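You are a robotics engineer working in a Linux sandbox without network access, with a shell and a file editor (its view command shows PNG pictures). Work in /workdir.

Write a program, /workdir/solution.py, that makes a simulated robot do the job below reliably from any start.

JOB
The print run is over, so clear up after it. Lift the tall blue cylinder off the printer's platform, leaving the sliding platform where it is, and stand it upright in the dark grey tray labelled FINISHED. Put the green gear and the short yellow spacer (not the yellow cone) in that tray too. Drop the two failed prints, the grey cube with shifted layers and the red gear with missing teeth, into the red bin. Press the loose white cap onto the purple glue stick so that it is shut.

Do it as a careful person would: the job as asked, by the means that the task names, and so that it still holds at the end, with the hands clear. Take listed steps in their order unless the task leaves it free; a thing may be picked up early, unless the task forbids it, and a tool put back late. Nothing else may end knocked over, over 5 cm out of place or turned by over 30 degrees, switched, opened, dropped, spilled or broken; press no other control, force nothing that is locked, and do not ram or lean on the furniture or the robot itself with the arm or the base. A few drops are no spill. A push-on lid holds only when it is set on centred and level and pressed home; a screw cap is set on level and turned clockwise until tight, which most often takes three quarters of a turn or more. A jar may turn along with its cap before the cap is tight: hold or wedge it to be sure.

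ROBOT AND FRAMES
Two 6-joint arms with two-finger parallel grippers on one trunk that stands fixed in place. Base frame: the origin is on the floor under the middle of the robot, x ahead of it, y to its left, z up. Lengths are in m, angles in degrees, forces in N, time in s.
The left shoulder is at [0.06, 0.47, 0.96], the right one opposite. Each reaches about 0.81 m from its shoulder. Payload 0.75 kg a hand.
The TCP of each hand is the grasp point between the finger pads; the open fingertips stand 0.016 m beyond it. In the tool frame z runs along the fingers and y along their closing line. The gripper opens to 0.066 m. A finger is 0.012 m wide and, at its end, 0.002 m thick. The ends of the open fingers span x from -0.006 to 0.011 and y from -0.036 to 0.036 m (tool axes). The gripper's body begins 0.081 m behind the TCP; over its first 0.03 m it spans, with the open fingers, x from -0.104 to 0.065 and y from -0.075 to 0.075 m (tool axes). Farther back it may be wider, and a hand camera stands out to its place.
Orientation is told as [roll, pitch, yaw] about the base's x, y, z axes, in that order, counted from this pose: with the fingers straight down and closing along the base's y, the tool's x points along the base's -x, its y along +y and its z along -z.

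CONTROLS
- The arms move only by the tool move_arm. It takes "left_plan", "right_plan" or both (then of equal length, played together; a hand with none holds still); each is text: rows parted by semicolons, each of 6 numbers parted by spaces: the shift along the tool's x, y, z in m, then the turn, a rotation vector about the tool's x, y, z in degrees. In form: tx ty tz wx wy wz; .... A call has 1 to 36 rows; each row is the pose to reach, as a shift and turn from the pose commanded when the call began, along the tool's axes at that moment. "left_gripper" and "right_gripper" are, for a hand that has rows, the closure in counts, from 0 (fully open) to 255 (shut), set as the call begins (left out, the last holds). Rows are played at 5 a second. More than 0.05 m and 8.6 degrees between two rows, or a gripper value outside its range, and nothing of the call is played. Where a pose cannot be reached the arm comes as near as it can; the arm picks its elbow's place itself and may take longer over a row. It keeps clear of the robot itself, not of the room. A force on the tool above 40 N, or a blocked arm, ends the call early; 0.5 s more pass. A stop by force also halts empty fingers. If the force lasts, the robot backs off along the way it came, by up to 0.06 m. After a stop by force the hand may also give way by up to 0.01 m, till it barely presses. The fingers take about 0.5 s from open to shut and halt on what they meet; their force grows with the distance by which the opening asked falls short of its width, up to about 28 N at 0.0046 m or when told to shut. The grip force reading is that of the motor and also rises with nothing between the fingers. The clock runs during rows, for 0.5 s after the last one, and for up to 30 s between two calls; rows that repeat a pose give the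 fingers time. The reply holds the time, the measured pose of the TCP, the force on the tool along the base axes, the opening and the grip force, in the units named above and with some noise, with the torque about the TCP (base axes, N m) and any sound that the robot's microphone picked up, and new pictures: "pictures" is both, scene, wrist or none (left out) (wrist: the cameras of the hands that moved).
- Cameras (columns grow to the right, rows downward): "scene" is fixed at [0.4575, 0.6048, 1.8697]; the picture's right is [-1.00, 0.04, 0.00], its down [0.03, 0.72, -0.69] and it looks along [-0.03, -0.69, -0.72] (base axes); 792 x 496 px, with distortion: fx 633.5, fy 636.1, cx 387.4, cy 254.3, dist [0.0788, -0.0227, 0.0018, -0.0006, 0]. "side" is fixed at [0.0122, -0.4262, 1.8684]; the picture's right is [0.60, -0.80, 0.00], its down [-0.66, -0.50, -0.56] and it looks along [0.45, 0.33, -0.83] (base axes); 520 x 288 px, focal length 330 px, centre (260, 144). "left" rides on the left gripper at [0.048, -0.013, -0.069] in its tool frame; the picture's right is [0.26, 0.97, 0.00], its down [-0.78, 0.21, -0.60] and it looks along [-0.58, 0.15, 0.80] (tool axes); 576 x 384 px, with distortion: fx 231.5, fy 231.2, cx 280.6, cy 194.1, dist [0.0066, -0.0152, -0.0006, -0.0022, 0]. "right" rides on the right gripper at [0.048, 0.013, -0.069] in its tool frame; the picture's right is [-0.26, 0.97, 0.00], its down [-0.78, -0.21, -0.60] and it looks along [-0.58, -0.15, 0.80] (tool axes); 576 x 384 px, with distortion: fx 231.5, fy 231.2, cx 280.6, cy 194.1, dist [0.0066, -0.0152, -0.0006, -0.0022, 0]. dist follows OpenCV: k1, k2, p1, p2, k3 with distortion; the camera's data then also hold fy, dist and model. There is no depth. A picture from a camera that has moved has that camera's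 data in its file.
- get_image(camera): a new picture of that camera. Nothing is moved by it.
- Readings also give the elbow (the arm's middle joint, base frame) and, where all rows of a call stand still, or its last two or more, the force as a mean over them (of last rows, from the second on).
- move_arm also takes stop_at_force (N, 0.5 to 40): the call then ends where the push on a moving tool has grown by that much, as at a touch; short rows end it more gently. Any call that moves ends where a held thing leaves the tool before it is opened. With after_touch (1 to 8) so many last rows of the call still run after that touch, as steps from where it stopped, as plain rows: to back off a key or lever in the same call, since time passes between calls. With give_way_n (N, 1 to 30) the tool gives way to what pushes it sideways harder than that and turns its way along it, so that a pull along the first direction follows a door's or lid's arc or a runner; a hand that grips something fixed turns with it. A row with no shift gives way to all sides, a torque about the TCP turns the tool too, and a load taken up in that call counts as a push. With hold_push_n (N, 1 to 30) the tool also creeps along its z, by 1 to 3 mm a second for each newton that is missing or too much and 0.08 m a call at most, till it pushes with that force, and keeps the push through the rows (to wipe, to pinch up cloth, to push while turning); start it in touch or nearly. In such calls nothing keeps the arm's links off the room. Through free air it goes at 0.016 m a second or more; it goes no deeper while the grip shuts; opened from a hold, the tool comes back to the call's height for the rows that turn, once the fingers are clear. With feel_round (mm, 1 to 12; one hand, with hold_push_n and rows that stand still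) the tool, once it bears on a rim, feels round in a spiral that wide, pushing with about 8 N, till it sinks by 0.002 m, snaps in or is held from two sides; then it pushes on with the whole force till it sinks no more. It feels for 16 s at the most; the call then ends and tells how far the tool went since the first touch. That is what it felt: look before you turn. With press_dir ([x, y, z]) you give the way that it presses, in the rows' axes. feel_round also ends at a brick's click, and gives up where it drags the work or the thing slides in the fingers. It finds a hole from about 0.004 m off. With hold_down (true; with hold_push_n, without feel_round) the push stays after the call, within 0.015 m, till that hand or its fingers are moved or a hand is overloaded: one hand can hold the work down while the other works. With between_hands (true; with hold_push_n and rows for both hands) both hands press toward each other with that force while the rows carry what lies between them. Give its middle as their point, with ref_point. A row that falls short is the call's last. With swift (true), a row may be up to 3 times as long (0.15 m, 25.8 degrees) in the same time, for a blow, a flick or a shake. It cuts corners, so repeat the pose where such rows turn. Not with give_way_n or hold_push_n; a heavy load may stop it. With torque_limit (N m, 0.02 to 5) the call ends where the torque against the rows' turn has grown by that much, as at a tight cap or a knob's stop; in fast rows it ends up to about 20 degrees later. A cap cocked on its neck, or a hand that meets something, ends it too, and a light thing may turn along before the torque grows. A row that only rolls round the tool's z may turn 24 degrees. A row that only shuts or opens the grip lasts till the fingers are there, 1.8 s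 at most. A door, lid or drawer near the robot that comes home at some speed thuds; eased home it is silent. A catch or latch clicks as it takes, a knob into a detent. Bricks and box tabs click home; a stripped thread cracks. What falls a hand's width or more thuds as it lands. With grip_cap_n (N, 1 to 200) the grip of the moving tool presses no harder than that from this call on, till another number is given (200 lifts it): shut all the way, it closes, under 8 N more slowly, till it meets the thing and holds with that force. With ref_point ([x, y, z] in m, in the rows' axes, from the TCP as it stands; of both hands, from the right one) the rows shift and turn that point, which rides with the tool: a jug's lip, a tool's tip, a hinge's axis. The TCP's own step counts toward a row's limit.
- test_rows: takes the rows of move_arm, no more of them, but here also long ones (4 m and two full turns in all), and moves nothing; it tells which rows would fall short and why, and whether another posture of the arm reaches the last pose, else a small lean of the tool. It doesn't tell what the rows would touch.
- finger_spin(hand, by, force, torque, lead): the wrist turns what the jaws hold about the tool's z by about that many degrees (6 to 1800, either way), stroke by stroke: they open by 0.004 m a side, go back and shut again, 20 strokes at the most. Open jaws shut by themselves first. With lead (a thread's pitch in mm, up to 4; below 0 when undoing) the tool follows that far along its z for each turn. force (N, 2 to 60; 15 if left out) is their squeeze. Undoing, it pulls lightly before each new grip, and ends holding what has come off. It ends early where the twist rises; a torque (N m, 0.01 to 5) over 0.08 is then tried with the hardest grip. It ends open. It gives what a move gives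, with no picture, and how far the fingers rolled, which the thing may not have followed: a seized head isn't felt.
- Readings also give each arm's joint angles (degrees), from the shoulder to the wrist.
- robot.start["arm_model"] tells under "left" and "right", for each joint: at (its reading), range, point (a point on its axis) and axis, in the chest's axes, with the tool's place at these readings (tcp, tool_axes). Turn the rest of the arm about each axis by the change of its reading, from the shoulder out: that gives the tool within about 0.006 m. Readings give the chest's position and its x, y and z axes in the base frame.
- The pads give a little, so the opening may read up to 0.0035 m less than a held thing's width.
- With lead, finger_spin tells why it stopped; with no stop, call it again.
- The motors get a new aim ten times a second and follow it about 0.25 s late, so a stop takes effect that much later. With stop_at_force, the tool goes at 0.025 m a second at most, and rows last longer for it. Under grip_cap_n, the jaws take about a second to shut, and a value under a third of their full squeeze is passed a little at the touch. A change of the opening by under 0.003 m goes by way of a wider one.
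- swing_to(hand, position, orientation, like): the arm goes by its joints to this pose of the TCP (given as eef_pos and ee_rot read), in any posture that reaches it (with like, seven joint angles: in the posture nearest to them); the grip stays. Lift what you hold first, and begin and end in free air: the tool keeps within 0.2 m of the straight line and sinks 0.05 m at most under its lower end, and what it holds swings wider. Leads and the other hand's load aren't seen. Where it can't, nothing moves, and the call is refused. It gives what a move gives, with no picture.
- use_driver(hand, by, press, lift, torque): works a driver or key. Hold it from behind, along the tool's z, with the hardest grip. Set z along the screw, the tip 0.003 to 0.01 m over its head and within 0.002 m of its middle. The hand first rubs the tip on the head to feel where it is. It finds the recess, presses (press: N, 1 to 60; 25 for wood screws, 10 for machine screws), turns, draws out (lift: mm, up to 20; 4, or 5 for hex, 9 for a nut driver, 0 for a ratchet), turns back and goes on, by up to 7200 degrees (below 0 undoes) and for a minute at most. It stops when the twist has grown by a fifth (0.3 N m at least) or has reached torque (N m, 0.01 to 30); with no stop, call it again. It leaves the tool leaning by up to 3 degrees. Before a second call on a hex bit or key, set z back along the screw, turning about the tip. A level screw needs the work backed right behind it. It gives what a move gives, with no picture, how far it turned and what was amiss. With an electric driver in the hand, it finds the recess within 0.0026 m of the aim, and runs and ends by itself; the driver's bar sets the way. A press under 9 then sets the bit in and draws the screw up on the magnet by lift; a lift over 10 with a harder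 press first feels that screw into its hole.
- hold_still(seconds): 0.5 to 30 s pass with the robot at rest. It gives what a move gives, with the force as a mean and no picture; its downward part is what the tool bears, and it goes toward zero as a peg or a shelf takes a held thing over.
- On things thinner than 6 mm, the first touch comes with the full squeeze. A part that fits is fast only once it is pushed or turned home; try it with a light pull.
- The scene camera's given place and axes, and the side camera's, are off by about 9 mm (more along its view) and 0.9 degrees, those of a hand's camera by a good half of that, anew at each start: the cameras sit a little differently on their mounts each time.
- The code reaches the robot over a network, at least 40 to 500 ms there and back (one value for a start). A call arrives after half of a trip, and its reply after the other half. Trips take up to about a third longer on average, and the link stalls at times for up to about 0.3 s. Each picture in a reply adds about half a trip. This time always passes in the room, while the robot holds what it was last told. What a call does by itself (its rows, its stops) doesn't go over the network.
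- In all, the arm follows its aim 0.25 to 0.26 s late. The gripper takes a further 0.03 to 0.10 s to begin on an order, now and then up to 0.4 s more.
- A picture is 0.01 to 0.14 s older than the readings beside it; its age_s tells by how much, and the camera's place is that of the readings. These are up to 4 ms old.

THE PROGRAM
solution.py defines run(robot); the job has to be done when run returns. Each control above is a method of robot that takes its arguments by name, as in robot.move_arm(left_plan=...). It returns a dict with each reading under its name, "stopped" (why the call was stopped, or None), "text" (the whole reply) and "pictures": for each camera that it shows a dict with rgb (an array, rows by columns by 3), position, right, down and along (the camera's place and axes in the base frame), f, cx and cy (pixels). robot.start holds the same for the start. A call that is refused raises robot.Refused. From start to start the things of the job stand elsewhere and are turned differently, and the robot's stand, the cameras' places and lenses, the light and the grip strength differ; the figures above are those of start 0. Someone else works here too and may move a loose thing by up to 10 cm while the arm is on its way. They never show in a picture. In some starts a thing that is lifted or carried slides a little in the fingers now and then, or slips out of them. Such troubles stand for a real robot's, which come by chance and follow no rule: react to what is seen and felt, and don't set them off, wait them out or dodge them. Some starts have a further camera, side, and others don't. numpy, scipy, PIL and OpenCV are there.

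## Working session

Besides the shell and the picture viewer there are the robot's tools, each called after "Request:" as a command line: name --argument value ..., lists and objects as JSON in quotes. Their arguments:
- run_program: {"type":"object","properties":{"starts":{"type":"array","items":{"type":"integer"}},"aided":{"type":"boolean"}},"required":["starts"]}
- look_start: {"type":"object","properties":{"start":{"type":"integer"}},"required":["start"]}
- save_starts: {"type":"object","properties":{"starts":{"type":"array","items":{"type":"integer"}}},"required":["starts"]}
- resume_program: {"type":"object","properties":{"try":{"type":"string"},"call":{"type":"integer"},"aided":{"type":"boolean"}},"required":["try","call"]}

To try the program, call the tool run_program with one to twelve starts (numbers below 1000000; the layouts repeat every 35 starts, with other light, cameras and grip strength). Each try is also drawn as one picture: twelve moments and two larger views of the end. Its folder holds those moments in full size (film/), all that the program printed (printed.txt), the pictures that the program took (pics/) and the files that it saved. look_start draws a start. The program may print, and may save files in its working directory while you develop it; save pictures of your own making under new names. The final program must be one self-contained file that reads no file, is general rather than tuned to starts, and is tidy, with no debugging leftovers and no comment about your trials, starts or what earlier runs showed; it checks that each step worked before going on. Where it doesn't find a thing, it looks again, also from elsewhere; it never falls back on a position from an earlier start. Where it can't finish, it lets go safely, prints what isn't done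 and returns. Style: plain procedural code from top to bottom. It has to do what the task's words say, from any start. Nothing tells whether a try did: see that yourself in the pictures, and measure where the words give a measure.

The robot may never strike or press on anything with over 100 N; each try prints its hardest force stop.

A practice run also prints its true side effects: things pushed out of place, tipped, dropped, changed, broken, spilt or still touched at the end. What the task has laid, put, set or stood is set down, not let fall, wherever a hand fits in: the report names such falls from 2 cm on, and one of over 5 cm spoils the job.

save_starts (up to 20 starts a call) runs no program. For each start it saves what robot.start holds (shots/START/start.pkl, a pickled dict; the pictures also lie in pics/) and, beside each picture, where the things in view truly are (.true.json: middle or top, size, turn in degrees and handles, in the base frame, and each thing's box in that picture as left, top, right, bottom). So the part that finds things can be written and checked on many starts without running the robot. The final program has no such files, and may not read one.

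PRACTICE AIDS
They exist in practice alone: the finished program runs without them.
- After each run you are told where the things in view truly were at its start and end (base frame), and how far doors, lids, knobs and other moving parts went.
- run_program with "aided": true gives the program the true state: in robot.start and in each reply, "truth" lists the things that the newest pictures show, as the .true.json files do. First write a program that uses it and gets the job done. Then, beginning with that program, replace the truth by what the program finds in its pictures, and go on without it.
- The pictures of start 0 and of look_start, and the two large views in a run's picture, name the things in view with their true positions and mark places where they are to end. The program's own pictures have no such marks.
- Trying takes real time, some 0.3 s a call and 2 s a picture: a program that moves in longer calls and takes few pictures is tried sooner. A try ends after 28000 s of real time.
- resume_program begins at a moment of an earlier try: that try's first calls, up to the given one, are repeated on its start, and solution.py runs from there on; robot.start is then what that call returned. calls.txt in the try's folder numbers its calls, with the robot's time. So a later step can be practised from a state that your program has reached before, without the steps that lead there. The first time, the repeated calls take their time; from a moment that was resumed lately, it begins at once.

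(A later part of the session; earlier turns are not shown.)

```bash
cd /workdir && cat exp/tail.py && cat src/a_head.py src/d_arm.py
```

```text
# ---- development harness
import pickle as _pk, time as _time, traceback as _tb, sys as _sys
np.set_printoptions(suppress=True,linewidth=220,precision=1)
_N={'cylinder':'cylinder','finished tray':'tray','cube with shifted layers':'cube','reject bin':'bin','gear with missing teeth':'red gear','gear':'green gear','spacer':'spacer','glue stick':'stick','glue stick cap':'cap'}
_D=dict(log=[],truth={},tilt={},cell=None,depth=0,views=[],out=[],events=[],litter={})
def _p(*a): _D['out'].append(' '.join(['%3d'%len(_D['log']),' '*_D['depth'],*map(str,a)]))
def _event(*a): _p('##',*a);_D['events'].append('%d:'%len(_D['log'])+' '.join(map(str,a)))
def _truth(r):
    T=[(_N[t['name']],np.array(t['centre']),t.get('tilt',0)) for t in r.get('truth') or [] if t['name'] in _N and 'centre' in t]
    for k,c,_ in T:
        if k=='bin' and not _D['litter']: _D['litter']={'cube':c+[-.034,.024,-.046],'red gear':c+[.04,-.009,-.05]}
    cell=_D['cell'];held=[cell[s]['load']['name'] for s in SIDE if cell[s]['load']] if cell else []
    for k in set(t[0] for t in T):
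        same=[t for t in T if t[0]==k]
        if k in _D['litter']:
            j=int(np.argmin([np.linalg.norm(t[1]-_D['litter'][k]) for t in same]))
            d=np.linalg.norm(same[j][1]-_D['litter'][k])
            if len(same)>1 or d<.02:
                if d>.006: _event('litter',k,'moved %.0f'%(d*1000))
                _D['litter'][k]=same.pop(j)[1]
        if not same: continue
        _,c,tilt=same[0];old=_D['truth'].get(k)
        if old is not None and k not in held and k not in _D.get('washeld',[]) and (np.linalg.norm(c-old)>.006 or abs(tilt-_D['tilt'][k])>15): _event('moved',k,(c-old)*1000,'tilt',tilt)
        _D['truth'][k]=c;_D['tilt'][k]=tilt
    _D['washeld']=[k for k in _D.get('washeld',[]) if k not in [t[0] for t in T]]+held
class _Robot:
    def __init__(s,r): s.r=r;s.start=r.start;s.Refused=r.Refused;_D['log'].append(('start',{},r.start));_truth(r.start)
    def __getattr__(s,n):
        def f(**k):
            try: r=getattr(s.r,n)(**k)
            except s.Refused as e: _event('REFUSED',n,e);_D['log'].append((n,k,dict(refused=str(e))));raise
            _D['log'].append((n,k,r));_truth(r)
            extra=[l for l in r['text'].split('\n') if not l.startswith(('left_','right_','left joints','right joints','clock','chest','picture','truth','taken')) and l.strip() and 'joints allow' not in l]
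            if r.get('stopped'): _event('stop',r.get('stopped')[:50])
            extra=[l for l in extra if not l.startswith('stops so far')]
            if extra: _p('!!',' / '.join(extra)[:300])
            return r
        return f
def _wrap(name,after,before=None):
    g=globals()
    if name not in g: return
    f=g[name]
    def w(*a,**k):
        if before: before(*a,**k)
        _D['depth']+=1
        try: r=f(*a,**k)
        finally: _D['depth']-=1
        if after: after(r,*a,**k)
        return r
    g[name]=w
def _err(cell,k):
    t=cell['things'].get(k)
    for s in SIDE:
        if cell[s]['load'] and cell[s]['load']['name']==k: t=held_pose(cell,s)
    return (middle(t)-_D['truth'][k])*1000 if t and k in _D['truth'] else ''
def _obs(r,cell,cam,pic,wanted=None):
    _D['cell']=cell;ld=cam in SIDE and cell[cam]['load']
    _p('see',cam,'want',wanted,('OK' if wanted in r else 'MISSING') if wanted else '',_err(cell,wanted),','.join(sorted(x[:3] for x in r)),('load %s %s lean %.1f/%s'%(ld['at']*1000,_err(cell,ld['name']),lean(held_pose(cell,cam)),_D['tilt'].get(ld['name'])) if ld else ''))
    _D['views'].append(dict(call=len(_D['log'])-1,cam=cam,shown=r,state=_pk.dumps({k:({a:b for a,b in v.items() if a!='album'} if k in SIDE else v) for k,v in cell.items() if k not in('robot',)})))
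def _slide(r,cell,side,goal,tol=None,**k):
    t=tool_pose(cell,side);_p('slide',r,(goal['at']*1000).round(),'miss',(t['at']-goal['at'])*1000,'%.1f'%np.linalg.norm(turn_vector(t['turn']@goal['turn'].T)),'F',cell[side]['force'].round(),*(('rel',(held_pose(cell,side)['at']-cell['things']['stick']['at'])*1000,(_D['truth']['cap']-_D['truth']['stick'])*1000+[0,0,28.5]) if cell[side]['load'] and cell[side]['load']['name']=='cap' and 'cap' in _D['truth'] and np.linalg.norm((_D['truth']['cap']-_D['truth']['stick'])[:2])<.02 else ()))
def _travel(r,cell,side,goal):
    t=tool_pose(cell,side);_p('travel',side,r,(goal['at']*1000).round(),'tilt %.0f'%tilt_of(goal),'miss %.0f'%(np.linalg.norm(t['at']-goal['at'])*1000),'q',cell[side]['angles'].round().astype(int))
_wrap('observe',_obs);_wrap('slide',_slide);_wrap('travel',_travel)
_wrap('set_gap',lambda r,cell,side,g:_p('gap %.1f -> %.1f'%(g*1000,cell[side]['gap']*1000)))
_wrap('adopt',lambda r,cell,view,fit:r and len(_D['log'])>1 and _p('adopt',view['camera'],fit['name'],(fit['at']*1000).round(),'%.2f'%fit['sure'],_err(cell,fit['name'])))
_wrap('choose_plan',lambda r,cell,name:_p('plan',name,r and (r['goal'],r['side'],round(tilt_of(r['tool'])),round(r['room']*1000),round(r['merit']))))
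_wrap('get_bearings',lambda r,cell,*a:_p('surveyed',{k[:3]:str(np.round(_err(cell,k))) if k in _D['truth'] else '' for k in cell['things']}))
for _n in ('search','see_to','confirm','comb'): _wrap(_n,lambda r,cell,name,*a,_n=_n,**k:_p(_n,name,'->',r),lambda cell,name,*a,_n=_n,**k:_p('==',_n,name))
_run=run
def run(robot):
    t0=_time.process_time()
    try: _run(_Robot(robot))
    except Exception: _event('CRASH');_D['out'].append(_tb.format_exc());print(_tb.format_exc()[-500:])
    finally:
        print('calls',len(_D['log']),'cpu %.0f'%(_time.process_time()-t0),'pics',sum(len(r.get('pictures',{})) for _,_,r in _D['log']),'; '.join(_D['events'])[:400])
        open('trace.txt','w').write('\n'.join(_D['out'])+'\n')
        for _,_,r in _D['log']:
            for p in r.get('pictures',{}).values(): p['rgb']=cv2.imencode('.png',p['rgb'])[1]
        _pk.dump((_D['log'],_D['views']),open('log.pkl','wb'))
"""Clears up after a print run: sorts the prints into tray and bin, then shuts the glue stick.

Things are found by fitting their outlines to the pictures. One Kalman filter holds the poses of
the things together with the errors of the joint readings and of the fixed cameras. Lengths are in
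metres and angles in degrees. A thing is a dict: its name, the middle of its foot (at) and its axes (turn).
"""

import cv2
import numpy as np
from scipy.ndimage import maximum_filter, maximum_filter1d
from scipy.spatial.transform import Rotation

TABLE = 0.94
PLATFORM = 1.044
UP = np.array([0.0, 0.0, 1.0])
SIDE = {"left": 1, "right": -1}


# ---------------------------------------------------------------- geometry

def turn(vector):
    """Rotation matrix of a rotation vector."""
    return cv2.Rodrigues(np.radians(np.asarray(vector, float)))[0]


def turn_vector(matrix):
    return Rotation.from_matrix(matrix).as_rotvec(degrees=True)


def rz(angle):
    return turn([0, 0, angle])


def ry(angle):
    return turn([0, angle, 0])


def aligning(vector, direction):
    """The smallest rotation that points a vector in a direction."""
    across = np.cross(vector, direction)
    size = np.linalg.norm(across)
    return turn(across / max(size, 1e-9) * np.degrees(np.arctan2(size, vector @ direction)))


def bearing(vector):
    return np.degrees(np.arctan2(vector[1], vector[0]))


def lean(thing):
    """How far a thing is from standing upright."""
    return np.degrees(np.arccos(np.clip(thing["turn"][2, 2], -1, 1)))


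def placed(thing, points):
    """Points given in a thing's own axes, in the frame that the thing is given in."""
    return points @ thing["turn"].T + thing["at"]


def relative(frame, points):
    """The inverse of placed."""
    return (points - frame["at"]) @ frame["turn"]


def nudged(thing, change):
    return dict(thing, at=thing["at"] + change[:3], turn=turn(change[3:]) @ thing["turn"])


def ramp(value, middle, width):
    return np.clip(0.5 + (value - middle) / width, 0, 1)


def grid(*ranges):
    return np.stack(np.meshgrid(*ranges, indexing="ij"), -1).reshape(-1, len(ranges))


# ---------------------------------------------------------------- the arms

# For each joint: the step from the joint before it, and which of its own axes it turns about.
LINKS = [((0, 0, 0), 2), ((0, 0, 0), 1), ((0.0596, 0, 0.3), 1), ((0, 0, 0.3), 2), ((0, 0, 0), 1), ((0, 0, 0), 2)]
HAND_LENGTH = 0.1997
LOWEST = np.array([-150, -80, 22, -150, -90, -160])
HIGHEST = np.array([150, 62, 160, 150, 117, 160])
FINGERS_DOWN = np.diag([-1.0, 1.0, -1.0])
FULL_GAP = 0.066
FLAT = 58


def shoulder(side):
    return np.array([0.06, 0.47 * SIDE[side], 0.96])


def hand_axes(yaw, tilt):
    """Tool axes with a level closing line; tilt swings the fingers from straight down toward the yaw."""
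    return rz(yaw) @ ry(-tilt) @ FINGERS_DOWN


def tilt_of(tool):
    return 180 - lean(tool)


def chain(side, angles):
    """The tool's pose for these joint angles, with the joints' places and the tool's motion per degree."""
    at, axes, joints, lines = shoulder(side), np.eye(3), [], []
    for (step, axis), angle in zip(LINKS, angles):
        at = at + axes @ step
        axes = axes @ turn(angle * np.eye(3)[axis])
        joints.append(at)
        lines.append(axes[:, axis])
    joints, lines, at = np.array(joints), np.array(lines), at + HAND_LENGTH * axes[:, 2]
    return dict(at=at, turn=axes, joints=joints, slopes=np.r_[np.radians(np.cross(lines, at - joints)).T, lines.T])


def posture(side, tool):
    """Joint angles for a tool pose with the elbow up, or None where the arm does not reach it."""
    wrist = tool["at"] - HAND_LENGTH * tool["turn"][:, 2] - shoulder(side)
    upper, fore, span = np.hypot(0.0596, 0.3), 0.3, np.linalg.norm(wrist)
    if not 0.1 < span < upper + fore:
        return None
    crook = np.arctan2(0.0596, 0.3)
    lift = np.arccos(wrist[2] / span) - np.arccos((upper ** 2 + span ** 2 - fore ** 2) / (2 * upper * span)) - crook
    bend = np.arccos((span ** 2 - upper ** 2 - fore ** 2) / (2 * upper * fore)) + crook
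    rest = (rz(bearing(wrist)) @ ry(np.degrees(lift + bend))).T @ tool["turn"]
    sign = 1 if rest[0, 2] > 0 else -1
    angles = np.array([bearing(wrist), np.degrees(lift), np.degrees(bend), bearing(sign * rest[:, 2]),
                       sign * np.degrees(np.arccos(np.clip(rest[2, 2], -1, 1))), bearing(sign * rest[2] * [-1, 1, 0])])
    return angles if ((angles > LOWEST) & (angles < HIGHEST)).all() else None


def solve(side, tool, seed, offsets=0.0, straight=False):
    """Joint readings near the seed for a tool pose. Straight gives up the yaw to keep the forearm unrolled."""
    weights = np.diag([1000, 1000, 1000, 2, 2, 0 if straight else 2.0]) ** 2
    pull = np.diag([0, 0, 0, 100.0 * straight, 0, 0])
    angles = np.array(seed, float)
    for _ in range(12):
        now = chain(side, angles + offsets)
        miss = np.r_[tool["at"] - now["at"], turn_vector(tool["turn"] @ now["turn"].T)]
        pushed = now["slopes"].T @ weights
        step = np.linalg.solve(pushed @ now["slopes"] + pull + 0.05 * np.eye(6), pushed @ miss - pull @ angles)
        angles = np.clip(angles + np.clip(step, -20, 20), LOWEST - 7, HIGHEST + 4)
        if np.abs(step).max() < 0.01:
            break
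    return angles


def offsets(cell, side):
    """By how much the true joint angles are thought to differ from the readings."""
    return cell["errors"][SLOTS[side]].reshape(2, 6).sum(0)


def tool_pose(cell, side):
    return chain(side, cell[side]["angles"] + offsets(cell, side))


def angles_for(cell, side, tool, seed=None):
    """Joint readings that truly bring the tool to a pose, or None."""
    seed = posture(side, tool) if seed is None else seed
    if seed is None:
        return None
    if tilt_of(tool) > FLAT:
        seed = seed * [1, 1, 1, 0, 1, 0]
    return solve(side, tool, seed, offsets(cell, side), tilt_of(tool) > FLAT)


def read(cell, reply):
    """Takes both arms' readings from a reply."""
    cell["heard"] += str(reply.get("heard", ""))
    for side, sign in SIDE.items():
        arm = cell[side]
        seed = np.array(reply[side + "_joint angles"])[[0, 1, 3, 4, 5, 6]] * [-sign, 1, 1, -sign, 1, -sign]
        axes = Rotation.from_euler("xyz", reply[side + "_ee_rot"], degrees=True).as_matrix() @ FINGERS_DOWN
        angles = solve(side, dict(at=np.array(reply[side + "_eef_pos"]), turn=axes), seed)
        fade(cell, side, np.linalg.norm(angles - arm.get("angles", angles)))
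        arm.update(angles=angles, gap=reply[side + "_finger_gap"], force=np.array(reply[side + "_wrist_force"]))


def expected_lag(cell, side, angles, ways):
    """Reading minus command at each joint, after it has turned the given way (0 up, 1 down)."""
    reach = np.linalg.norm((chain(side, angles)["at"] - shoulder(side))[:2])
    lags = np.array([[-0.1, 0.15, -0.05, -0.2, -0.2, -0.1], [0.1, 4.2 * reach, 0.65, 0.2, 0.55, 0.1]])
    return (lags + cell[side]["learnt"])[ways, range(6)]


def swing(cell, side, aim):
    """Sets the commanded pose outright, so that later rows count from a known pose."""
    tool = chain(side, aim)
    angles = Rotation.from_matrix(tool["turn"] @ FINGERS_DOWN).as_euler("xyz", degrees=True)
    try:
        read(cell, cell["robot"].swing_to(hand=side, position=tool["at"].tolist(), orientation=angles.tolist()))
        cell[side]["aim"] = aim
    except cell["robot"].Refused:
        cell[side]["aim"] = cell[side]["angles"]


def play(cell, side, aims, **options):
    """Commands a list of joint angles as rows. Returns the last reply; its "stopped" tells of trouble."""
    arm = cell[side]
    while aims:
        batch, aims = aims[:36], aims[36:]
        origin = chain(side, arm["aim"])
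        rows = [np.r_[relative(origin, tool["at"]), turn_vector(origin["turn"].T @ tool["turn"])]
                for tool in (chain(side, aim) for aim in batch)]
        options[side + "_plan"] = "; ".join(" ".join(f"{value:.6f}" for value in row) for row in rows)
        try:
            reply = cell["robot"].move_arm(**options)
        except cell["robot"].Refused:
            return dict(stopped="refused", pictures={})
        read(cell, reply)
        arm["aim"] = batch[-1]
        if reply["stopped"] or "out of reach" in reply["text"]:
            arm["aim"] = arm["angles"]
            if "commanded pose is now the measured one" not in reply["text"]:
                swing(cell, side, arm["angles"] - expected_lag(cell, side, arm["angles"], arm["ways"]))
            return dict(reply, stopped=reply["stopped"] or "out of reach")
    return reply


def follow(cell, side, path, pace=0.04, learn=True, **options):
    """Moves through a list of joint readings, making up for the joints' lag. True if nothing stopped it."""
    arm = cell[side]
    aims, ways, last = [arm["aim"]], arm["ways"], arm["angles"]
    for angles in path:
        ways = np.where(np.abs(angles - last) > 0.08, (angles < last).astype(int), ways)
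        last = np.where(np.abs(angles - last) > 0.08, angles, last)
        start, aim = aims[-1], angles - expected_lag(cell, side, angles, ways)
        motion = np.array([chain(side, between)["slopes"] @ (aim - start) for between in np.linspace(start, aim, 5)])
        shift, spin = np.linalg.norm(motion.reshape(5, 2, 3), axis=2).max(0)
        count = max(shift / pace, spin / 7, np.abs(aim - start).max() / 7)
        aims += list(np.linspace(start, aim, int(count) + 2)[1:])
    reply = play(cell, side, aims[1:] + aims[-1:], **options)
    arm["ways"] = ways
    if learn and not reply["stopped"]:
        learnt = arm["learnt"][ways, range(6)] + 0.6 * (arm["angles"] - path[-1])
        arm["learnt"][ways, range(6)] = np.clip(learnt, -1.2, 1.2)
    return not reply["stopped"]


def line(cell, side, start, goal):
    """Joint readings along a straight line of the tool, from a posture to a pose."""
    begin = chain(side, start + offsets(cell, side))
    change = np.r_[goal["at"] - begin["at"], turn_vector(goal["turn"] @ begin["turn"].T)]
    path = [start]
    for share in np.linspace(0, 1, int(np.linalg.norm(change[:3]) / 0.015) + 2)[1:]:
        path.append(angles_for(cell, side, nudged(begin, share * change), path[-1]))
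    return path[1:]


def slide(cell, side, goal, tolerance=None, **options):
    """Moves the tool straight to a pose; with a tolerance it corrects until it is that near."""
    for _ in range(5):
        if not follow(cell, side, line(cell, side, cell[side]["angles"], goal), 0.02, **options):
            return False
        miss = np.linalg.norm(tool_pose(cell, side)["at"] - goal["at"])
        if tolerance is None or miss < tolerance:
            return True
    return miss < 2 * tolerance + 0.001


def set_gap(cell, side, gap):
    """Opens or shuts the fingers where they are."""
    counts = int(np.clip(round(255 * (1 - gap / FULL_GAP)), 0, 255))
    play(cell, side, [cell[side]["aim"]] * 3, **{side + "_gripper": counts})
```

Request:
run_program --starts '[32,33,34,105,141,212,283,354]' --aided true

```text
start 32: the program ran to its end; ended at 497 s after 294 calls; force stops 0; side effects: none; picture: runs/013_start32/film.png
truly, at the start (base frame, m): cylinder middle [0.669, -0.332, 1.113], turned 90.0 degrees; finished tray top [0.51, -0.35, 0.944], turned 90.0 degrees; cube with shifted layers middle [0.32, -0.197, 0.952], turned -141.0 degrees; reject bin middle [0.53, -0.09, 1.002], turned 90.0 degrees; gear with missing teeth middle [0.364, -0.069, 0.948], turned 91.0 degrees; gear middle [0.324, -0.302, 0.948], turned 169.0 degrees; spacer middle [0.373, -0.474, 0.952], turned 91.0 degrees; glue stick middle [0.439, 0.203, 0.982], turned 115.0 degrees; finished tray middle [0.51, -0.35, 0.957], turned 90.0 degrees; cone middle [0.633, 0.485, 0.971], turned 136.0 degrees; star knob middle [0.633, 0.585, 0.958], turned 116.0 degrees; sample tray middle [0.665, 0.535, 0.955], turned 87.0 degrees; print platform middle [0.689, -0.332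, 1.036], slid to 0.0 (shut 0.0, open 0.16); bench scale tare button middle [0.614, 0.24, 0.959], slid to -0.0 (shut 0.0, open 0.002); gear middle [0.695, 0.485, 0.952], turned 162.0 degrees
truly, at the end (base frame, m): cylinder middle [0.549, -0.286, 1.013], turned 95.0 degrees; finished tray top [0.554, -0.34, 0.944], turned 92.0 degrees; cube with shifted layers middle [0.554, -0.052, 0.956], turned -141.0 degrees; reject bin middle [0.53, -0.09, 1.002], turned 90.0 degrees; gear with missing teeth middle [0.449, -0.131, 0.952], turned 123.0 degrees; gear middle [0.533, -0.377, 0.952], turned 147.0 degrees; spacer middle [0.473, 0.067, 0.952], turned 75.0 degrees; glue stick middle [0.435, 0.206, 0.982], turned 115.0 degrees; glue stick cap middle [0.435, 0.206, 1.022], turned 108.0 degrees; finished tray middle [0.554, -0.34, 0.957], turned 92.0 degrees; cone middle [0.633, 0.485, 0.971], turned 136.0 degrees; star knob middle [0.633, 0.585, 0.958], turned 116.0 degrees; sample tray middle [0.665, 0.535, 0.955], turned 87.0 degrees; print platform middle [0.689, -0.332, 1.036], slid to 0.0 (shut 0.0, open 0.16); bench scale tare button middle [0.614, 0.24, 0.959], slid to -0.0 (shut 0.0, open 0.002)
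truly, parts that move: print platform slides from 0 (shut) to 160 (open) mm: 0 at the start, 0 to 0 on the way, 0 at the end; bench scale tare button slides from 0 (shut) to 2 (open) mm: -0 at the start, -0 to -0 on the way, -0 at the end; printer stop key slides from 0 (shut) to 3 (open) mm: -0 at the start, -0 to -0 on the way, -0 at the end; printer print key slides from 0 (shut) to 3 (open) mm: -0 at the start, -0 to -0 on the way, -0 at the end; printer home key slides from 0 (shut) to 3 (open) mm: -0 at the start, -0 to -0 on the way, -0 at the end; printer park key slides from 0 (shut) to 3 (open) mm: -0 at the start, -0 to -0 on the way, -0 at the end; upright cable chain slides from -2 (shut) to 168 (open) mm: 0.2 at the start, 0.2 to 0.2 on the way, 0.2 at the end; print head slides from -5 (shut) to 125 (open) mm: -0 at the start, -0 to -0 on the way, -0 at the end
Not done, or not confirmed: spacer to the tray
calls 295 cpu 54 pics 94 53:moved tray [44.  9.  0.] tilt 0; 72:moved green gear [ 32. -50.   0.] tilt 0

start 33: the program ran to its end; ended at 230 s after 143 calls; force stops 0; side effects: none; picture: runs/013_start33/film.png
truly, at the start (base frame, m): cylinder middle [0.669, -0.132, 1.113], turned 90.0 degrees; finished tray top [0.51, -0.15, 0.944], turned 90.0 degrees; cube with shifted layers middle [0.351, 0.033, 0.952], turned 69.0 degrees; reject bin middle [0.53, 0.11, 1.002], turned 90.0 degrees; gear with missing teeth middle [0.326, 0.189, 0.948], turned 107.0 degrees; gear middle [0.338, -0.16, 0.948], turned 102.0 degrees; spacer middle [0.38, -0.286, 0.952], turned 151.0 degrees; glue stick middle [0.401, 0.264, 0.982], turned 170.0 degrees; glue stick cap middle [0.39, 0.21, 0.954], turned 90.0 degrees; bench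 scale tare button middle [0.614, 0.44, 0.959], slid to -0.0 (shut 0.0, open 0.002); finished tray middle [0.51, -0.15, 0.957], turned 90.0 degrees; cube with shifted layers middle [0.496, 0.134, 0.956], turned -179.0 degrees; cone middle [0.633, 0.685, 0.971], turned 136.0 degrees
truly, at the end (base frame, m): cylinder middle [0.534, -0.102, 1.013], turned 97.0 degrees; finished tray top [0.51, -0.15, 0.944], turned 90.0 degrees; cube with shifted layers middle [0.535, 0.067, 0.956], turned 32.0 degrees; reject bin middle [0.53, 0.11, 1.002], turned 90.0 degrees; gear with missing teeth middle [0.468, 0.083, 0.952], turned 111.0 degrees; gear middle [0.489, -0.169, 0.952], turned 59.0 degrees; spacer middle [0.545, -0.181, 0.956], turned 126.0 degrees; glue stick middle [0.399, 0.265, 0.982], turned 170.0 degrees; glue stick cap middle [0.399, 0.265, 1.022], turned 51.0 degrees; bench scale tare button middle [0.614, 0.44, 0.959], slid to -0.0 (shut 0.0, open 0.002); finished tray middle [0.51, -0.15, 0.957], turned 90.0 degrees; cube with shifted layers middle [0.496, 0.134, 0.956], turned -179.0 degrees
truly, parts that move: bench scale tare button slides from 0 (shut) to 2 (open) mm: -0 at the start, -0 to -0 on the way, -0 at the end; printer print key slides from 0 (shut) to 3 (open) mm: -0 at the start, -0 to -0 on the way, -0 at the end; printer home key slides from 0 (shut) to 3 (open) mm: -0 at the start, -0 to -0 on the way, -0 at the end; printer park key slides from 0 (shut) to 3 (open) mm: -0 at the start, -0 to -0 on the way, -0 at the end; print platform slides from 0 (shut) to 160 (open) mm: 0 at the start, 0 to 0 on the way, 0 at the end; printer stop key slides from 0 (shut) to 3 (open) mm: -0 at the start, -0 to -0 on the way, -0 at the end; printer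 heat key slides from 0 (shut) to 3 (open) mm: -0 at the start, -0 to -0 on the way, -0 at the end; upright cable chain slides from -2 (shut) to 168 (open) mm: 0.2 at the start, 0.2 to 0.2 on the way, 0.2 at the end
All done.
calls 144 cpu 22 pics 47

start 34: the program ran to its end; ended at 240 s after 148 calls; force stops 0; side effects: none; picture: runs/013_start34/film.png
truly, at the start (base frame, m): cylinder middle [0.669, -0.232, 1.113], turned 90.0 degrees; finished tray top [0.51, -0.25, 0.944], turned 90.0 degrees; cube with shifted layers middle [0.347, 0.025, 0.952], turned -126.0 degrees; reject bin middle [0.53, 0.01, 1.002], turned 90.0 degrees; gear with missing teeth middle [0.325, 0.131, 0.948], turned 79.0 degrees; gear middle [0.373, -0.206, 0.948], turned -152.0 degrees; spacer middle [0.371, -0.332, 0.952], turned 146.0 degrees; glue stick middle [0.435, 0.115, 0.982], turned -77.0 degrees; finished tray middle [0.51, -0.25, 0.957], turned 90.0 degrees; bench scale tare button middle [0.614, 0.34, 0.959], slid to -0.0 (shut 0.0, open 0.002); cone middle [0.633, 0.585, 0.971], turned 136.0 degrees; glue stick cap middle [0.39, 0.11, 0.954], turned 90.0 degrees; star knob middle [0.633, 0.685, 0.958], turned 116.0 degrees
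truly, at the end (base frame, m): cylinder middle [0.535, -0.191, 1.013], turned 99.0 degrees; finished tray top [0.51, -0.249, 0.944], turned 90.0 degrees; cube with shifted layers middle [0.518, -0.001, 0.957], turned -175.0 degrees; reject bin middle [0.53, 0.01, 1.002], turned 90.0 degrees; gear with missing teeth middle [0.461, -0.019, 0.952], turned 77.0 degrees; gear middle [0.489, -0.267, 0.952], turned 159.0 degrees; spacer middle [0.544, -0.295, 0.956], turned 118.0 degrees; glue stick middle [0.432, 0.117, 0.982], turned -80.0 degrees; finished tray middle [0.51, -0.249, 0.957], turned 90.0 degrees; bench scale tare button middle [0.614, 0.34, 0.959], slid to -0.0 (shut 0.0, open 0.002); glue stick cap middle [0.432, 0.117, 1.022], turned 39.0 degrees; cone middle [0.633, 0.585, 0.971], turned 136.0 degrees
truly, parts that move: bench scale tare button slides from 0 (shut) to 2 (open) mm: -0 at the start, -0 to -0 on the way, -0 at the end; print platform slides from 0 (shut) to 160 (open) mm: 0 at the start, 0 to 0 on the way, 0 at the end; printer stop key slides from 0 (shut) to 3 (open) mm: -0 at the start, -0 to -0 on the way, -0 at the end; printer heat key slides from 0 (shut) to 3 (open) mm: -0 at the start, -0 to -0 on the way, -0 at the end; printer print key slides from 0 (shut) to 3 (open) mm: -0 at the start, -0 to -0 on the way, -0 at the end; printer park key slides from 0 (shut) to 3 (open) mm: -0 at the start, -0 to -0 on the way, -0 at the end; upright cable chain slides from -2 (shut) to 168 (open) mm: 0.2 at the start, 0.2 to 0.2 on the way, 0.2 at the end; print head slides from -5 (shut) to 125 (open) mm: -0 at the start, -0 to -0 on the way, -0 at the end
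All done.
calls 149 cpu 20 pics 50 34:moved green gear [10. 66.  0.] tilt 0; 35:moved green gear [ 1. 12.  0.] tilt 0

start 105: the program ran to its end; ended at 232 s after 145 calls; force stops 0; side effects: none; picture: runs/013_start105/film.png
truly, at the start (base frame, m): cylinder middle [0.719, -0.282, 1.113], turned 90.0 degrees; finished tray top [0.56, -0.3, 0.944], turned 90.0 degrees; cube with shifted layers middle [0.386, -0.101, 0.952], turned -23.0 degrees; reject bin middle [0.58, -0.04, 1.002], turned 90.0 degrees; gear with missing teeth middle [0.435, -0.042, 0.948], turned 90.0 degrees; gear middle [0.386, -0.316, 0.948], turned 121.0 degrees; spacer middle [0.402, -0.407, 0.952], turned 166.0 degrees; glue stick middle [0.392, 0.155, 0.982], turned 34.0 degrees; finished tray middle [0.56, -0.3, 0.957], turned 90.0 degrees; cone middle [0.683, 0.535, 0.971], turned 136.0 degrees
truly, at the end (base frame, m): cylinder middle [0.583, -0.25, 1.013], turned 99.0 degrees; finished tray top [0.56, -0.3, 0.944], turned 90.0 degrees; reject bin middle [0.58, -0.04, 1.002], turned 90.0 degrees; gear with missing teeth middle [0.546, -0.059, 0.965], turned 98.0 degrees; gear middle [0.537, -0.319, 0.952], turned 88.0 degrees; spacer middle [0.596, -0.344, 0.956], turned 174.0 degrees; glue stick middle [0.392, 0.156, 0.982], turned 35.0 degrees; glue stick cap middle [0.392, 0.156, 1.022], turned 78.0 degrees; finished tray middle [0.56, -0.3, 0.957], turned 90.0 degrees
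truly, parts that move: bench scale tare button slides from 0 (shut) to 2 (open) mm: -0 at the start, -0 to -0 on the way, -0 at the end; print platform slides from 0 (shut) to 160 (open) mm: 0 at the start, 0 to 0 on the way, 0 at the end; upright cable chain slides from -2 (shut) to 168 (open) mm: 0.2 at the start, 0.2 to 0.3 on the way, 0.3 at the end; print head slides from -5 (shut) to 125 (open) mm: -0 at the start, -0 to -0 on the way, -0 at the end; printer stop key slides from 0 (shut) to 3 (open) mm: -0 at the start, -0 to -0 on the way, -0 at the end; printer heat key slides from 0 (shut) to 3 (open) mm: -0 at the start, -0 to -0 on the way, -0 at the end; filament feed lever turns from 0 (shut) to 60 (open) degrees: -0 at the start, -0 to -0 on the way, -0 at the end; printer gantry slides from 0 (shut) to 168 (open) mm: 0.5 at the start, 0.5 to 0.7 on the way, 0.7 at the end
All done.
calls 146 cpu 21 pics 51 37:moved green gear [17. 84.  0.] tilt 0

start 141: the program ran to its end; ended at 252 s after 149 calls; force stops 0; side effects: none; picture: runs/013_start141/film.png
truly, at the start (base frame, m): cylinder middle [0.619, -0.182, 1.113], turned 90.0 degrees; finished tray top [0.46, -0.2, 0.944], turned 90.0 degrees; cube with shifted layers middle [0.271, -0.093, 0.952], turned -144.0 degrees; reject bin middle [0.48, 0.06, 1.002], turned 90.0 degrees; gear with missing teeth middle [0.281, 0.094, 0.948], turned -134.0 degrees; gear middle [0.342, -0.143, 0.948], turned -11.0 degrees; spacer middle [0.278, -0.287, 0.952], turned -51.0 degrees; glue stick middle [0.515, 0.289, 0.982], turned -106.0 degrees; bench scale tare button middle [0.564, 0.39, 0.959], slid to -0.0 (shut 0.0, open 0.002); glue stick cap middle [0.34, 0.16,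 0.954], turned 90.0 degrees; finished tray middle [0.46, -0.2, 0.957], turned 90.0 degrees; cone middle [0.583, 0.635, 0.971], turned 136.0 degrees; bench scale middle [0.65, 0.445, 0.949], turned -90.0 degrees; gear middle [0.645, 0.635, 0.952], turned 162.0 degrees; sample tray middle [0.615, 0.685, 0.955], turned 87.0 degrees; star knob middle [0.583, 0.735, 0.958], turned 116.0 degrees
truly, at the end (base frame, m): cylinder middle [0.484, -0.152, 1.013], turned 99.0 degrees; finished tray top [0.46, -0.2, 0.944], turned 90.0 degrees; cube with shifted layers middle [0.492, 0.081, 0.958], turned 97.0 degrees; reject bin middle [0.48, 0.06, 1.002], turned 90.0 degrees; gear with missing teeth middle [0.41, 0.022, 0.952], turned -126.0 degrees; gear middle [0.436, -0.217, 0.952], turned -33.0 degrees; spacer middle [0.493, -0.232, 0.956], turned -80.0 degrees; glue stick middle [0.513, 0.289, 0.982], turned -106.0 degrees; glue stick cap middle [0.513, 0.289, 1.022], turned 118.0 degrees; bench scale tare button middle [0.564, 0.39, 0.959], slid to -0.0 (shut 0.0, open 0.002); finished tray middle [0.46, -0.2, 0.957], turned 90.0 degrees; cone middle [0.583, 0.635, 0.971], turned 136.0 degrees; bench scale middle [0.65, 0.445, 0.949], turned -90.0 degrees; gear middle [0.645, 0.635, 0.952], turned 162.0 degrees; sample tray middle [0.615, 0.685, 0.955], turned 87.0 degrees
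truly, parts that move: bench scale tare button slides from 0 (shut) to 2 (open) mm: -0 at the start, -0 to -0 on the way, -0 at the end; printer print key slides from 0 (shut) to 3 (open) mm: -0 at the start, -0 to -0 on the way, -0 at the end; printer home key slides from 0 (shut) to 3 (open) mm: -0 at the start, -0 to -0 on the way, -0 at the end; printer park key slides from 0 (shut) to 3 (open) mm: -0 at the start, -0 to -0 on the way, -0 at the end; print platform slides from 0 (shut) to 160 (open) mm: 0 at the start, 0 to 0 on the way, 0 at the end; printer stop key slides from 0 (shut) to 3 (open) mm: -0 at the start, -0 to -0 on the way, -0 at the end; printer heat key slides from 0 (shut) to 3 (open) mm: -0 at the start, -0 to -0 on the way, -0 at the end; print head slides from -5 (shut) to 125 (open) mm: -0 at the start, -0 to -0 on the way, -0 at the end
All done.
calls 150 cpu 26 pics 52

start 212: the program ran to its end; ended at 250 s after 156 calls; force stops 0; side effects: none; picture: runs/013_start212/film.png
truly, at the start (base frame, m): cylinder middle [0.719, -0.282, 1.113], turned 90.0 degrees; finished tray top [0.56, -0.3, 0.944], turned 90.0 degrees; cube with shifted layers middle [0.407, -0.204, 0.952], turned -147.0 degrees; reject bin middle [0.58, -0.04, 1.002], turned 90.0 degrees; gear with missing teeth middle [0.399, -0.036, 0.948], turned -124.0 degrees; gear middle [0.408, -0.305, 0.948], turned 93.0 degrees; spacer middle [0.4, -0.39, 0.952], turned -13.0 degrees; glue stick middle [0.545, 0.247, 0.982], turned 82.0 degrees; finished tray middle [0.56, -0.3, 0.957], turned 90.0 degrees; cone middle [0.683, 0.535, 0.971], turned 136.0 degrees
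truly, at the end (base frame, m): cylinder middle [0.582, -0.246, 1.013], turned 98.0 degrees; finished tray top [0.56, -0.3, 0.944], turned 90.0 degrees; cube with shifted layers middle [0.632, 0.011, 0.956], turned -174.0 degrees; reject bin middle [0.58, -0.04, 1.002], turned 90.0 degrees; gear with missing teeth middle [0.513, -0.071, 0.952], turned -134.0 degrees; gear middle [0.539, -0.317, 0.952], turned 71.0 degrees; spacer middle [0.597, -0.332, 0.956], turned -7.0 degrees; glue stick middle [0.542, 0.248, 0.982], turned 82.0 degrees; glue stick cap middle [0.542, 0.248, 1.022], turned 116.0 degrees; finished tray middle [0.56, -0.3, 0.957], turned 90.0 degrees; cone middle [0.683, 0.535, 0.971], turned 136.0 degrees
truly, parts that move: bench scale tare button slides from 0 (shut) to 2 (open) mm: -0 at the start, -0 to -0 on the way, -0 at the end; print platform slides from 0 (shut) to 160 (open) mm: 0 at the start, 0 to 0 on the way, 0 at the end; upright cable chain slides from -2 (shut) to 168 (open) mm: 0.2 at the start, 0.2 to 0.2 on the way, 0.2 at the end; print head slides from -5 (shut) to 125 (open) mm: -0 at the start, -0 to -0 on the way, -0 at the end; printer stop key slides from 0 (shut) to 3 (open) mm: -0 at the start, -0 to -0 on the way, -0 at the end; printer heat key slides from 0 (shut) to 3 (open) mm: -0 at the start, -0 to -0 on the way, -0 at the end; filament feed lever turns from 0 (shut) to 60 (open) degrees: -0 at the start, -0 to -0 on the way, -0 at the end; printer gantry slides from 0 (shut) to 168 (open) mm: 0.5 at the start, 0.5 to 0.6 on the way, 0.6 at the end
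All done.
calls 157 cpu 20 pics 52

start 283: the program ran to its end; ended at 265 s after 161 calls; force stops 0; side effects: none; picture: runs/013_start283/film.png
truly, at the start (base frame, m): cylinder middle [0.669, -0.282, 1.113], turned 90.0 degrees; finished tray top [0.51, -0.3, 0.944], turned 90.0 degrees; cube with shifted layers middle [0.366, -0.152, 0.952], turned 74.0 degrees; reject bin middle [0.53, -0.04, 1.002], turned 90.0 degrees; gear with missing teeth middle [0.353, -0.015, 0.948], turned 169.0 degrees; gear middle [0.4, -0.236, 0.948], turned -93.0 degrees; spacer middle [0.372, -0.384, 0.952], turned -140.0 degrees; glue stick middle [0.59, 0.107, 0.982], turned 14.0 degrees; finished tray middle [0.51, -0.3, 0.957], turned 90.0 degrees; cone middle [0.633, 0.535, 0.971], turned 136.0 degrees; bench scale tare button middle [0.614, 0.29, 0.959], slid to -0.0 (shut 0.0, open 0.002); star knob middle [0.633, 0.635, 0.958], turned 116.0 degrees; sample tray middle [0.665, 0.585, 0.955], turned 87.0 degrees; print platform middle [0.689, -0.282, 1.036], slid to 0.0 (shut 0.0, open 0.16); gear middle [0.695, 0.535, 0.952], turned 162.0 degrees
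truly, at the end (base frame, m): cylinder middle [0.539, -0.242, 1.013], turned 100.0 degrees; finished tray top [0.51, -0.3, 0.944], turned 90.0 degrees; cube with shifted layers middle [0.609, -0.063, 0.957], turned -126.0 degrees; reject bin middle [0.53, -0.04, 1.002], turned 90.0 degrees; gear with missing teeth middle [0.456, -0.078, 0.952], turned 160.0 degrees; gear middle [0.489, -0.319, 0.952], turned -107.0 degrees; spacer middle [0.547, -0.343, 0.956], turned -149.0 degrees; glue stick middle [0.588, 0.109, 0.982], turned 13.0 degrees; finished tray middle [0.51, -0.3, 0.957], turned 90.0 degrees; cone middle [0.633, 0.535, 0.971], turned 136.0 degrees; bench scale tare button middle [0.614, 0.29, 0.959], slid to -0.0 (shut 0.0, open 0.002); star knob middle [0.633, 0.635, 0.958], turned 116.0 degrees; sample tray middle [0.665, 0.585, 0.955], turned 87.0 degrees
truly, parts that move: bench scale tare button slides from 0 (shut) to 2 (open) mm: -0 at the start, -0 to -0 on the way, -0 at the end; print platform slides from 0 (shut) to 160 (open) mm: 0 at the start, 0 to 0 on the way, 0 at the end; printer stop key slides from 0 (shut) to 3 (open) mm: -0 at the start, -0 to -0 on the way, -0 at the end; printer print key slides from 0 (shut) to 3 (open) mm: -0 at the start, -0 to -0 on the way, -0 at the end; printer heat key slides from 0 (shut) to 3 (open) mm: -0 at the start, -0 to -0 on the way, -0 at the end; upright cable chain slides from -2 (shut) to 168 (open) mm: 0.2 at the start, 0.2 to 0.3 on the way, 0.3 at the end; print head slides from -5 (shut) to 125 (open) mm: -0 at the start, -0 to -0 on the way, -0 at the end; printer gantry slides from 0 (shut) to 168 (open) mm: 0.5 at the start, 0.5 to 0.7 on the way, 0.7 at the end
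All done.
calls 162 cpu 21 pics 54

start 354: the program ran to its end; ended at 261 s after 145 calls; force stops 0; side effects: none; picture: runs/013_start354/film.png
truly, at the start (base frame, m): cylinder middle [0.619, -0.082, 1.113], turned 90.0 degrees; finished tray top [0.46, -0.1, 0.944], turned 90.0 degrees; cube with shifted layers middle [0.321, 0.09, 0.952], turned 108.0 degrees; reject bin middle [0.48, 0.16, 1.002], turned 90.0 degrees; gear with missing teeth middle [0.314, 0.174, 0.948], turned -176.0 degrees; gear middle [0.325, -0.02, 0.948], turned -116.0 degrees; spacer middle [0.321, -0.184, 0.952], turned 144.0 degrees; glue stick middle [0.571, 0.351, 0.982], turned 24.0 degrees; glue stick cap middle [0.34, 0.26, 0.954], turned 90.0 degrees; bench scale tare button middle [0.564, 0.49, 0.959], slid to -0.0 (shut 0.0, open 0.002); cube with shifted layers middle [0.446, 0.184, 0.956], turned -179.0 degrees; bench scale middle [0.65, 0.545, 0.949], turned -90.0 degrees; cone middle [0.583, 0.735, 0.971], turned 136.0 degrees; gear with missing teeth middle [0.52, 0.151, 0.952], turned -96.0 degrees
truly, at the end (base frame, m): cylinder middle [0.49, -0.039, 1.013], turned 102.0 degrees; finished tray top [0.459, -0.099, 0.944], turned 90.0 degrees; cube with shifted layers middle [0.482, 0.12, 0.956], turned -42.0 degrees; reject bin middle [0.48, 0.16, 1.002], turned 90.0 degrees; gear with missing teeth middle [0.411, 0.131, 0.952], turned -178.0 degrees; gear middle [0.436, -0.115, 0.952], turned -177.0 degrees; spacer middle [0.495, -0.14, 0.956], turned 101.0 degrees; glue stick middle [0.57, 0.351, 0.982], turned 24.0 degrees; glue stick cap middle [0.57, 0.351, 1.022], turned 113.0 degrees; bench scale tare button middle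 [0.564, 0.49, 0.959], slid to -0.0 (shut 0.0, open 0.002); cube with shifted layers middle [0.446, 0.184, 0.956], turned -179.0 degrees; bench scale middle [0.65, 0.545, 0.949], turned -90.0 degrees; gear with missing teeth middle [0.524, 0.154, 0.952], turned -97.0 degrees; cone middle [0.583, 0.735, 0.971], turned 136.0 degrees
truly, parts that move: bench scale tare button slides from 0 (shut) to 2 (open) mm: -0 at the start, -0 to -0 on the way, -0 at the end; printer print key slides from 0 (shut) to 3 (open) mm: -0 at the start, -0 to -0 on the way, -0 at the end; printer home key slides from 0 (shut) to 3 (open) mm: -0 at the start, -0 to -0 on the way, -0 at the end; printer park key slides from 0 (shut) to 3 (open) mm: -0 at the start, -0 to -0 on the way, -0 at the end; printer stop key slides from 0 (shut) to 3 (open) mm: -0 at the start, -0 to -0 on the way, -0 at the end; printer heat key slides from 0 (shut) to 3 (open) mm: -0 at the start, -0 to -0 on the way, -0 at the end; print platform slides from 0 (shut) to 160 (open) mm: 0 at the start, 0 to 0 on the way, 0 at the end; upright cable chain slides from -2 (shut) to 168 (open) mm: 0.2 at the start, 0.2 to 0.3 on the way, 0.3 at the end
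All done.
calls 146 cpu 19 pics 48 55:moved spacer [ 45. -61.   0.] tilt 0; 56:moved spacer [  9. -13.   0.] tilt 0
```

```bash
cd /workdir && grep -n -E "==|plan|##|->" runs/013_start32/trace.txt | cut -c1-170 | head -120
```

```text
9: 13  == see_to cylinder
10: 13   plan cylinder ('tray', 'right', 60, 14, 23)
11: 14   gap 59.0 -> 58.9
17: 20   gap 0.0 -> 31.2
25: 27   == search tray
26: 27    == confirm tray
31: 31    confirm tray -> False
33: 34    == comb tray
53: 53      ## moved tray [44.  9.  0.] tilt 0
61: 58    comb tray -> True
62: 58   search tray -> True
69: 65   gap 59.0 -> 59.7
71: 66   == search cylinder
72: 66    == confirm cylinder
73: 67     gap 66.0 -> 65.9
76: 69    confirm cylinder -> True
77: 69   search cylinder -> True
78: 69  see_to cylinder -> True
79: 69  == see_to green gear
80: 69   plan green gear ('tray', 'right', 20, 14, 19)
83: 72    ## moved green gear [ 32. -50.   0.] tilt 0
88: 74   plan green gear ('tray', 'right', 20, 14, 19)
94: 80   gap 0.0 -> 52.3
102: 88   gap 63.0 -> 62.4
105: 90   == search green gear
106: 90    == confirm green gear
109: 92    confirm green gear -> True
110: 92   search green gear -> True
111: 92  see_to green gear -> True
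112: 92  == see_to spacer
113: 92   plan spacer ('table', 'right', 50, 14, -6)
119: 98   gap 0.0 -> 31.6
127:106   gap 42.6 -> 42.5
130:108   == search spacer
131:108    == confirm spacer
135:111    confirm spacer -> True
136:111   search spacer -> True
137:111   plan spacer ('table', 'left', 20, 14, -1)
138:112   gap 61.6 -> 62.0
144:118   gap 0.0 -> 32.4
152:126   gap 42.6 -> 42.5
155:128   == search spacer
156:128    == confirm spacer
157:129     gap 66.0 -> 65.9
160:131    confirm spacer -> True
161:131   search spacer -> True
162:131   plan spacer ('table', 'left', 20, 14, -1)
163:132   gap 61.6 -> 62.0
169:139   gap 0.0 -> 32.4
177:147   gap 42.6 -> 42.5
180:149   == search spacer
181:149    == confirm spacer
182:150     gap 66.0 -> 65.9
185:152    confirm spacer -> True
186:152   search spacer -> True
187:152   plan spacer ('table', 'left', 20, 14, -1)
188:153   gap 61.6 -> 62.0
194:159   gap 0.0 -> 32.4
202:167   gap 42.6 -> 42.5
205:169   == search spacer
206:169    == confirm spacer
207:170     gap 66.0 -> 65.9
210:172    confirm spacer -> True
211:172   search spacer -> True
212:172   plan spacer ('table', 'left', 20, 14, -1)
213:173   gap 61.6 -> 62.0
219:179   gap 0.0 -> 32.4
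227:187   gap 42.6 -> 42.5
230:189   == search spacer
231:189    == confirm spacer
232:190     gap 66.0 -> 65.9
235:192    confirm spacer -> True
236:192   search spacer -> True
237:192   plan spacer ('table', 'left', 20, 14, -1)
238:193   gap 61.6 -> 62.0
244:199   gap 0.0 -> 32.4
252:207   gap 42.6 -> 42.1
255:209   == search spacer
256:209    == confirm spacer
257:210     gap 66.0 -> 65.9
260:212    confirm spacer -> True
261:212   search spacer -> True
262:212  see_to spacer -> False
263:212  == see_to cube
264:212   plan cube ('bin', 'right', 40, 14, 18)
266:214   gap 55.0 -> 54.2
272:223   gap 0.0 -> 25.4
280:231   gap 36.0 -> 36.3
283:235   == comb cube
284:235   comb cube -> False
285:235  see_to cube -> True
286:235  == see_to red gear
287:235   plan red gear ('bin', 'right', 30, 14, 18)
288:236   gap 66.0 -> 65.9
294:245   gap 0.0 -> 49.9
302:252   gap 63.0 -> 63.2
305:256   == comb red gear
306:256   comb red gear -> False
307:256  see_to red gear -> True
308:256  == see_to cap
309:256   plan cap ('stick', 'left', 30, 14, 24)
310:257   gap 55.6 -> 56.2
316:263   gap 0.0 -> 25.4
336:287   gap 55.6 -> 55.4
339:289   == confirm cap
340:290    gap 66.0 -> 65.9
343:292   confirm cap -> True
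344:292  see_to cap -> True
```

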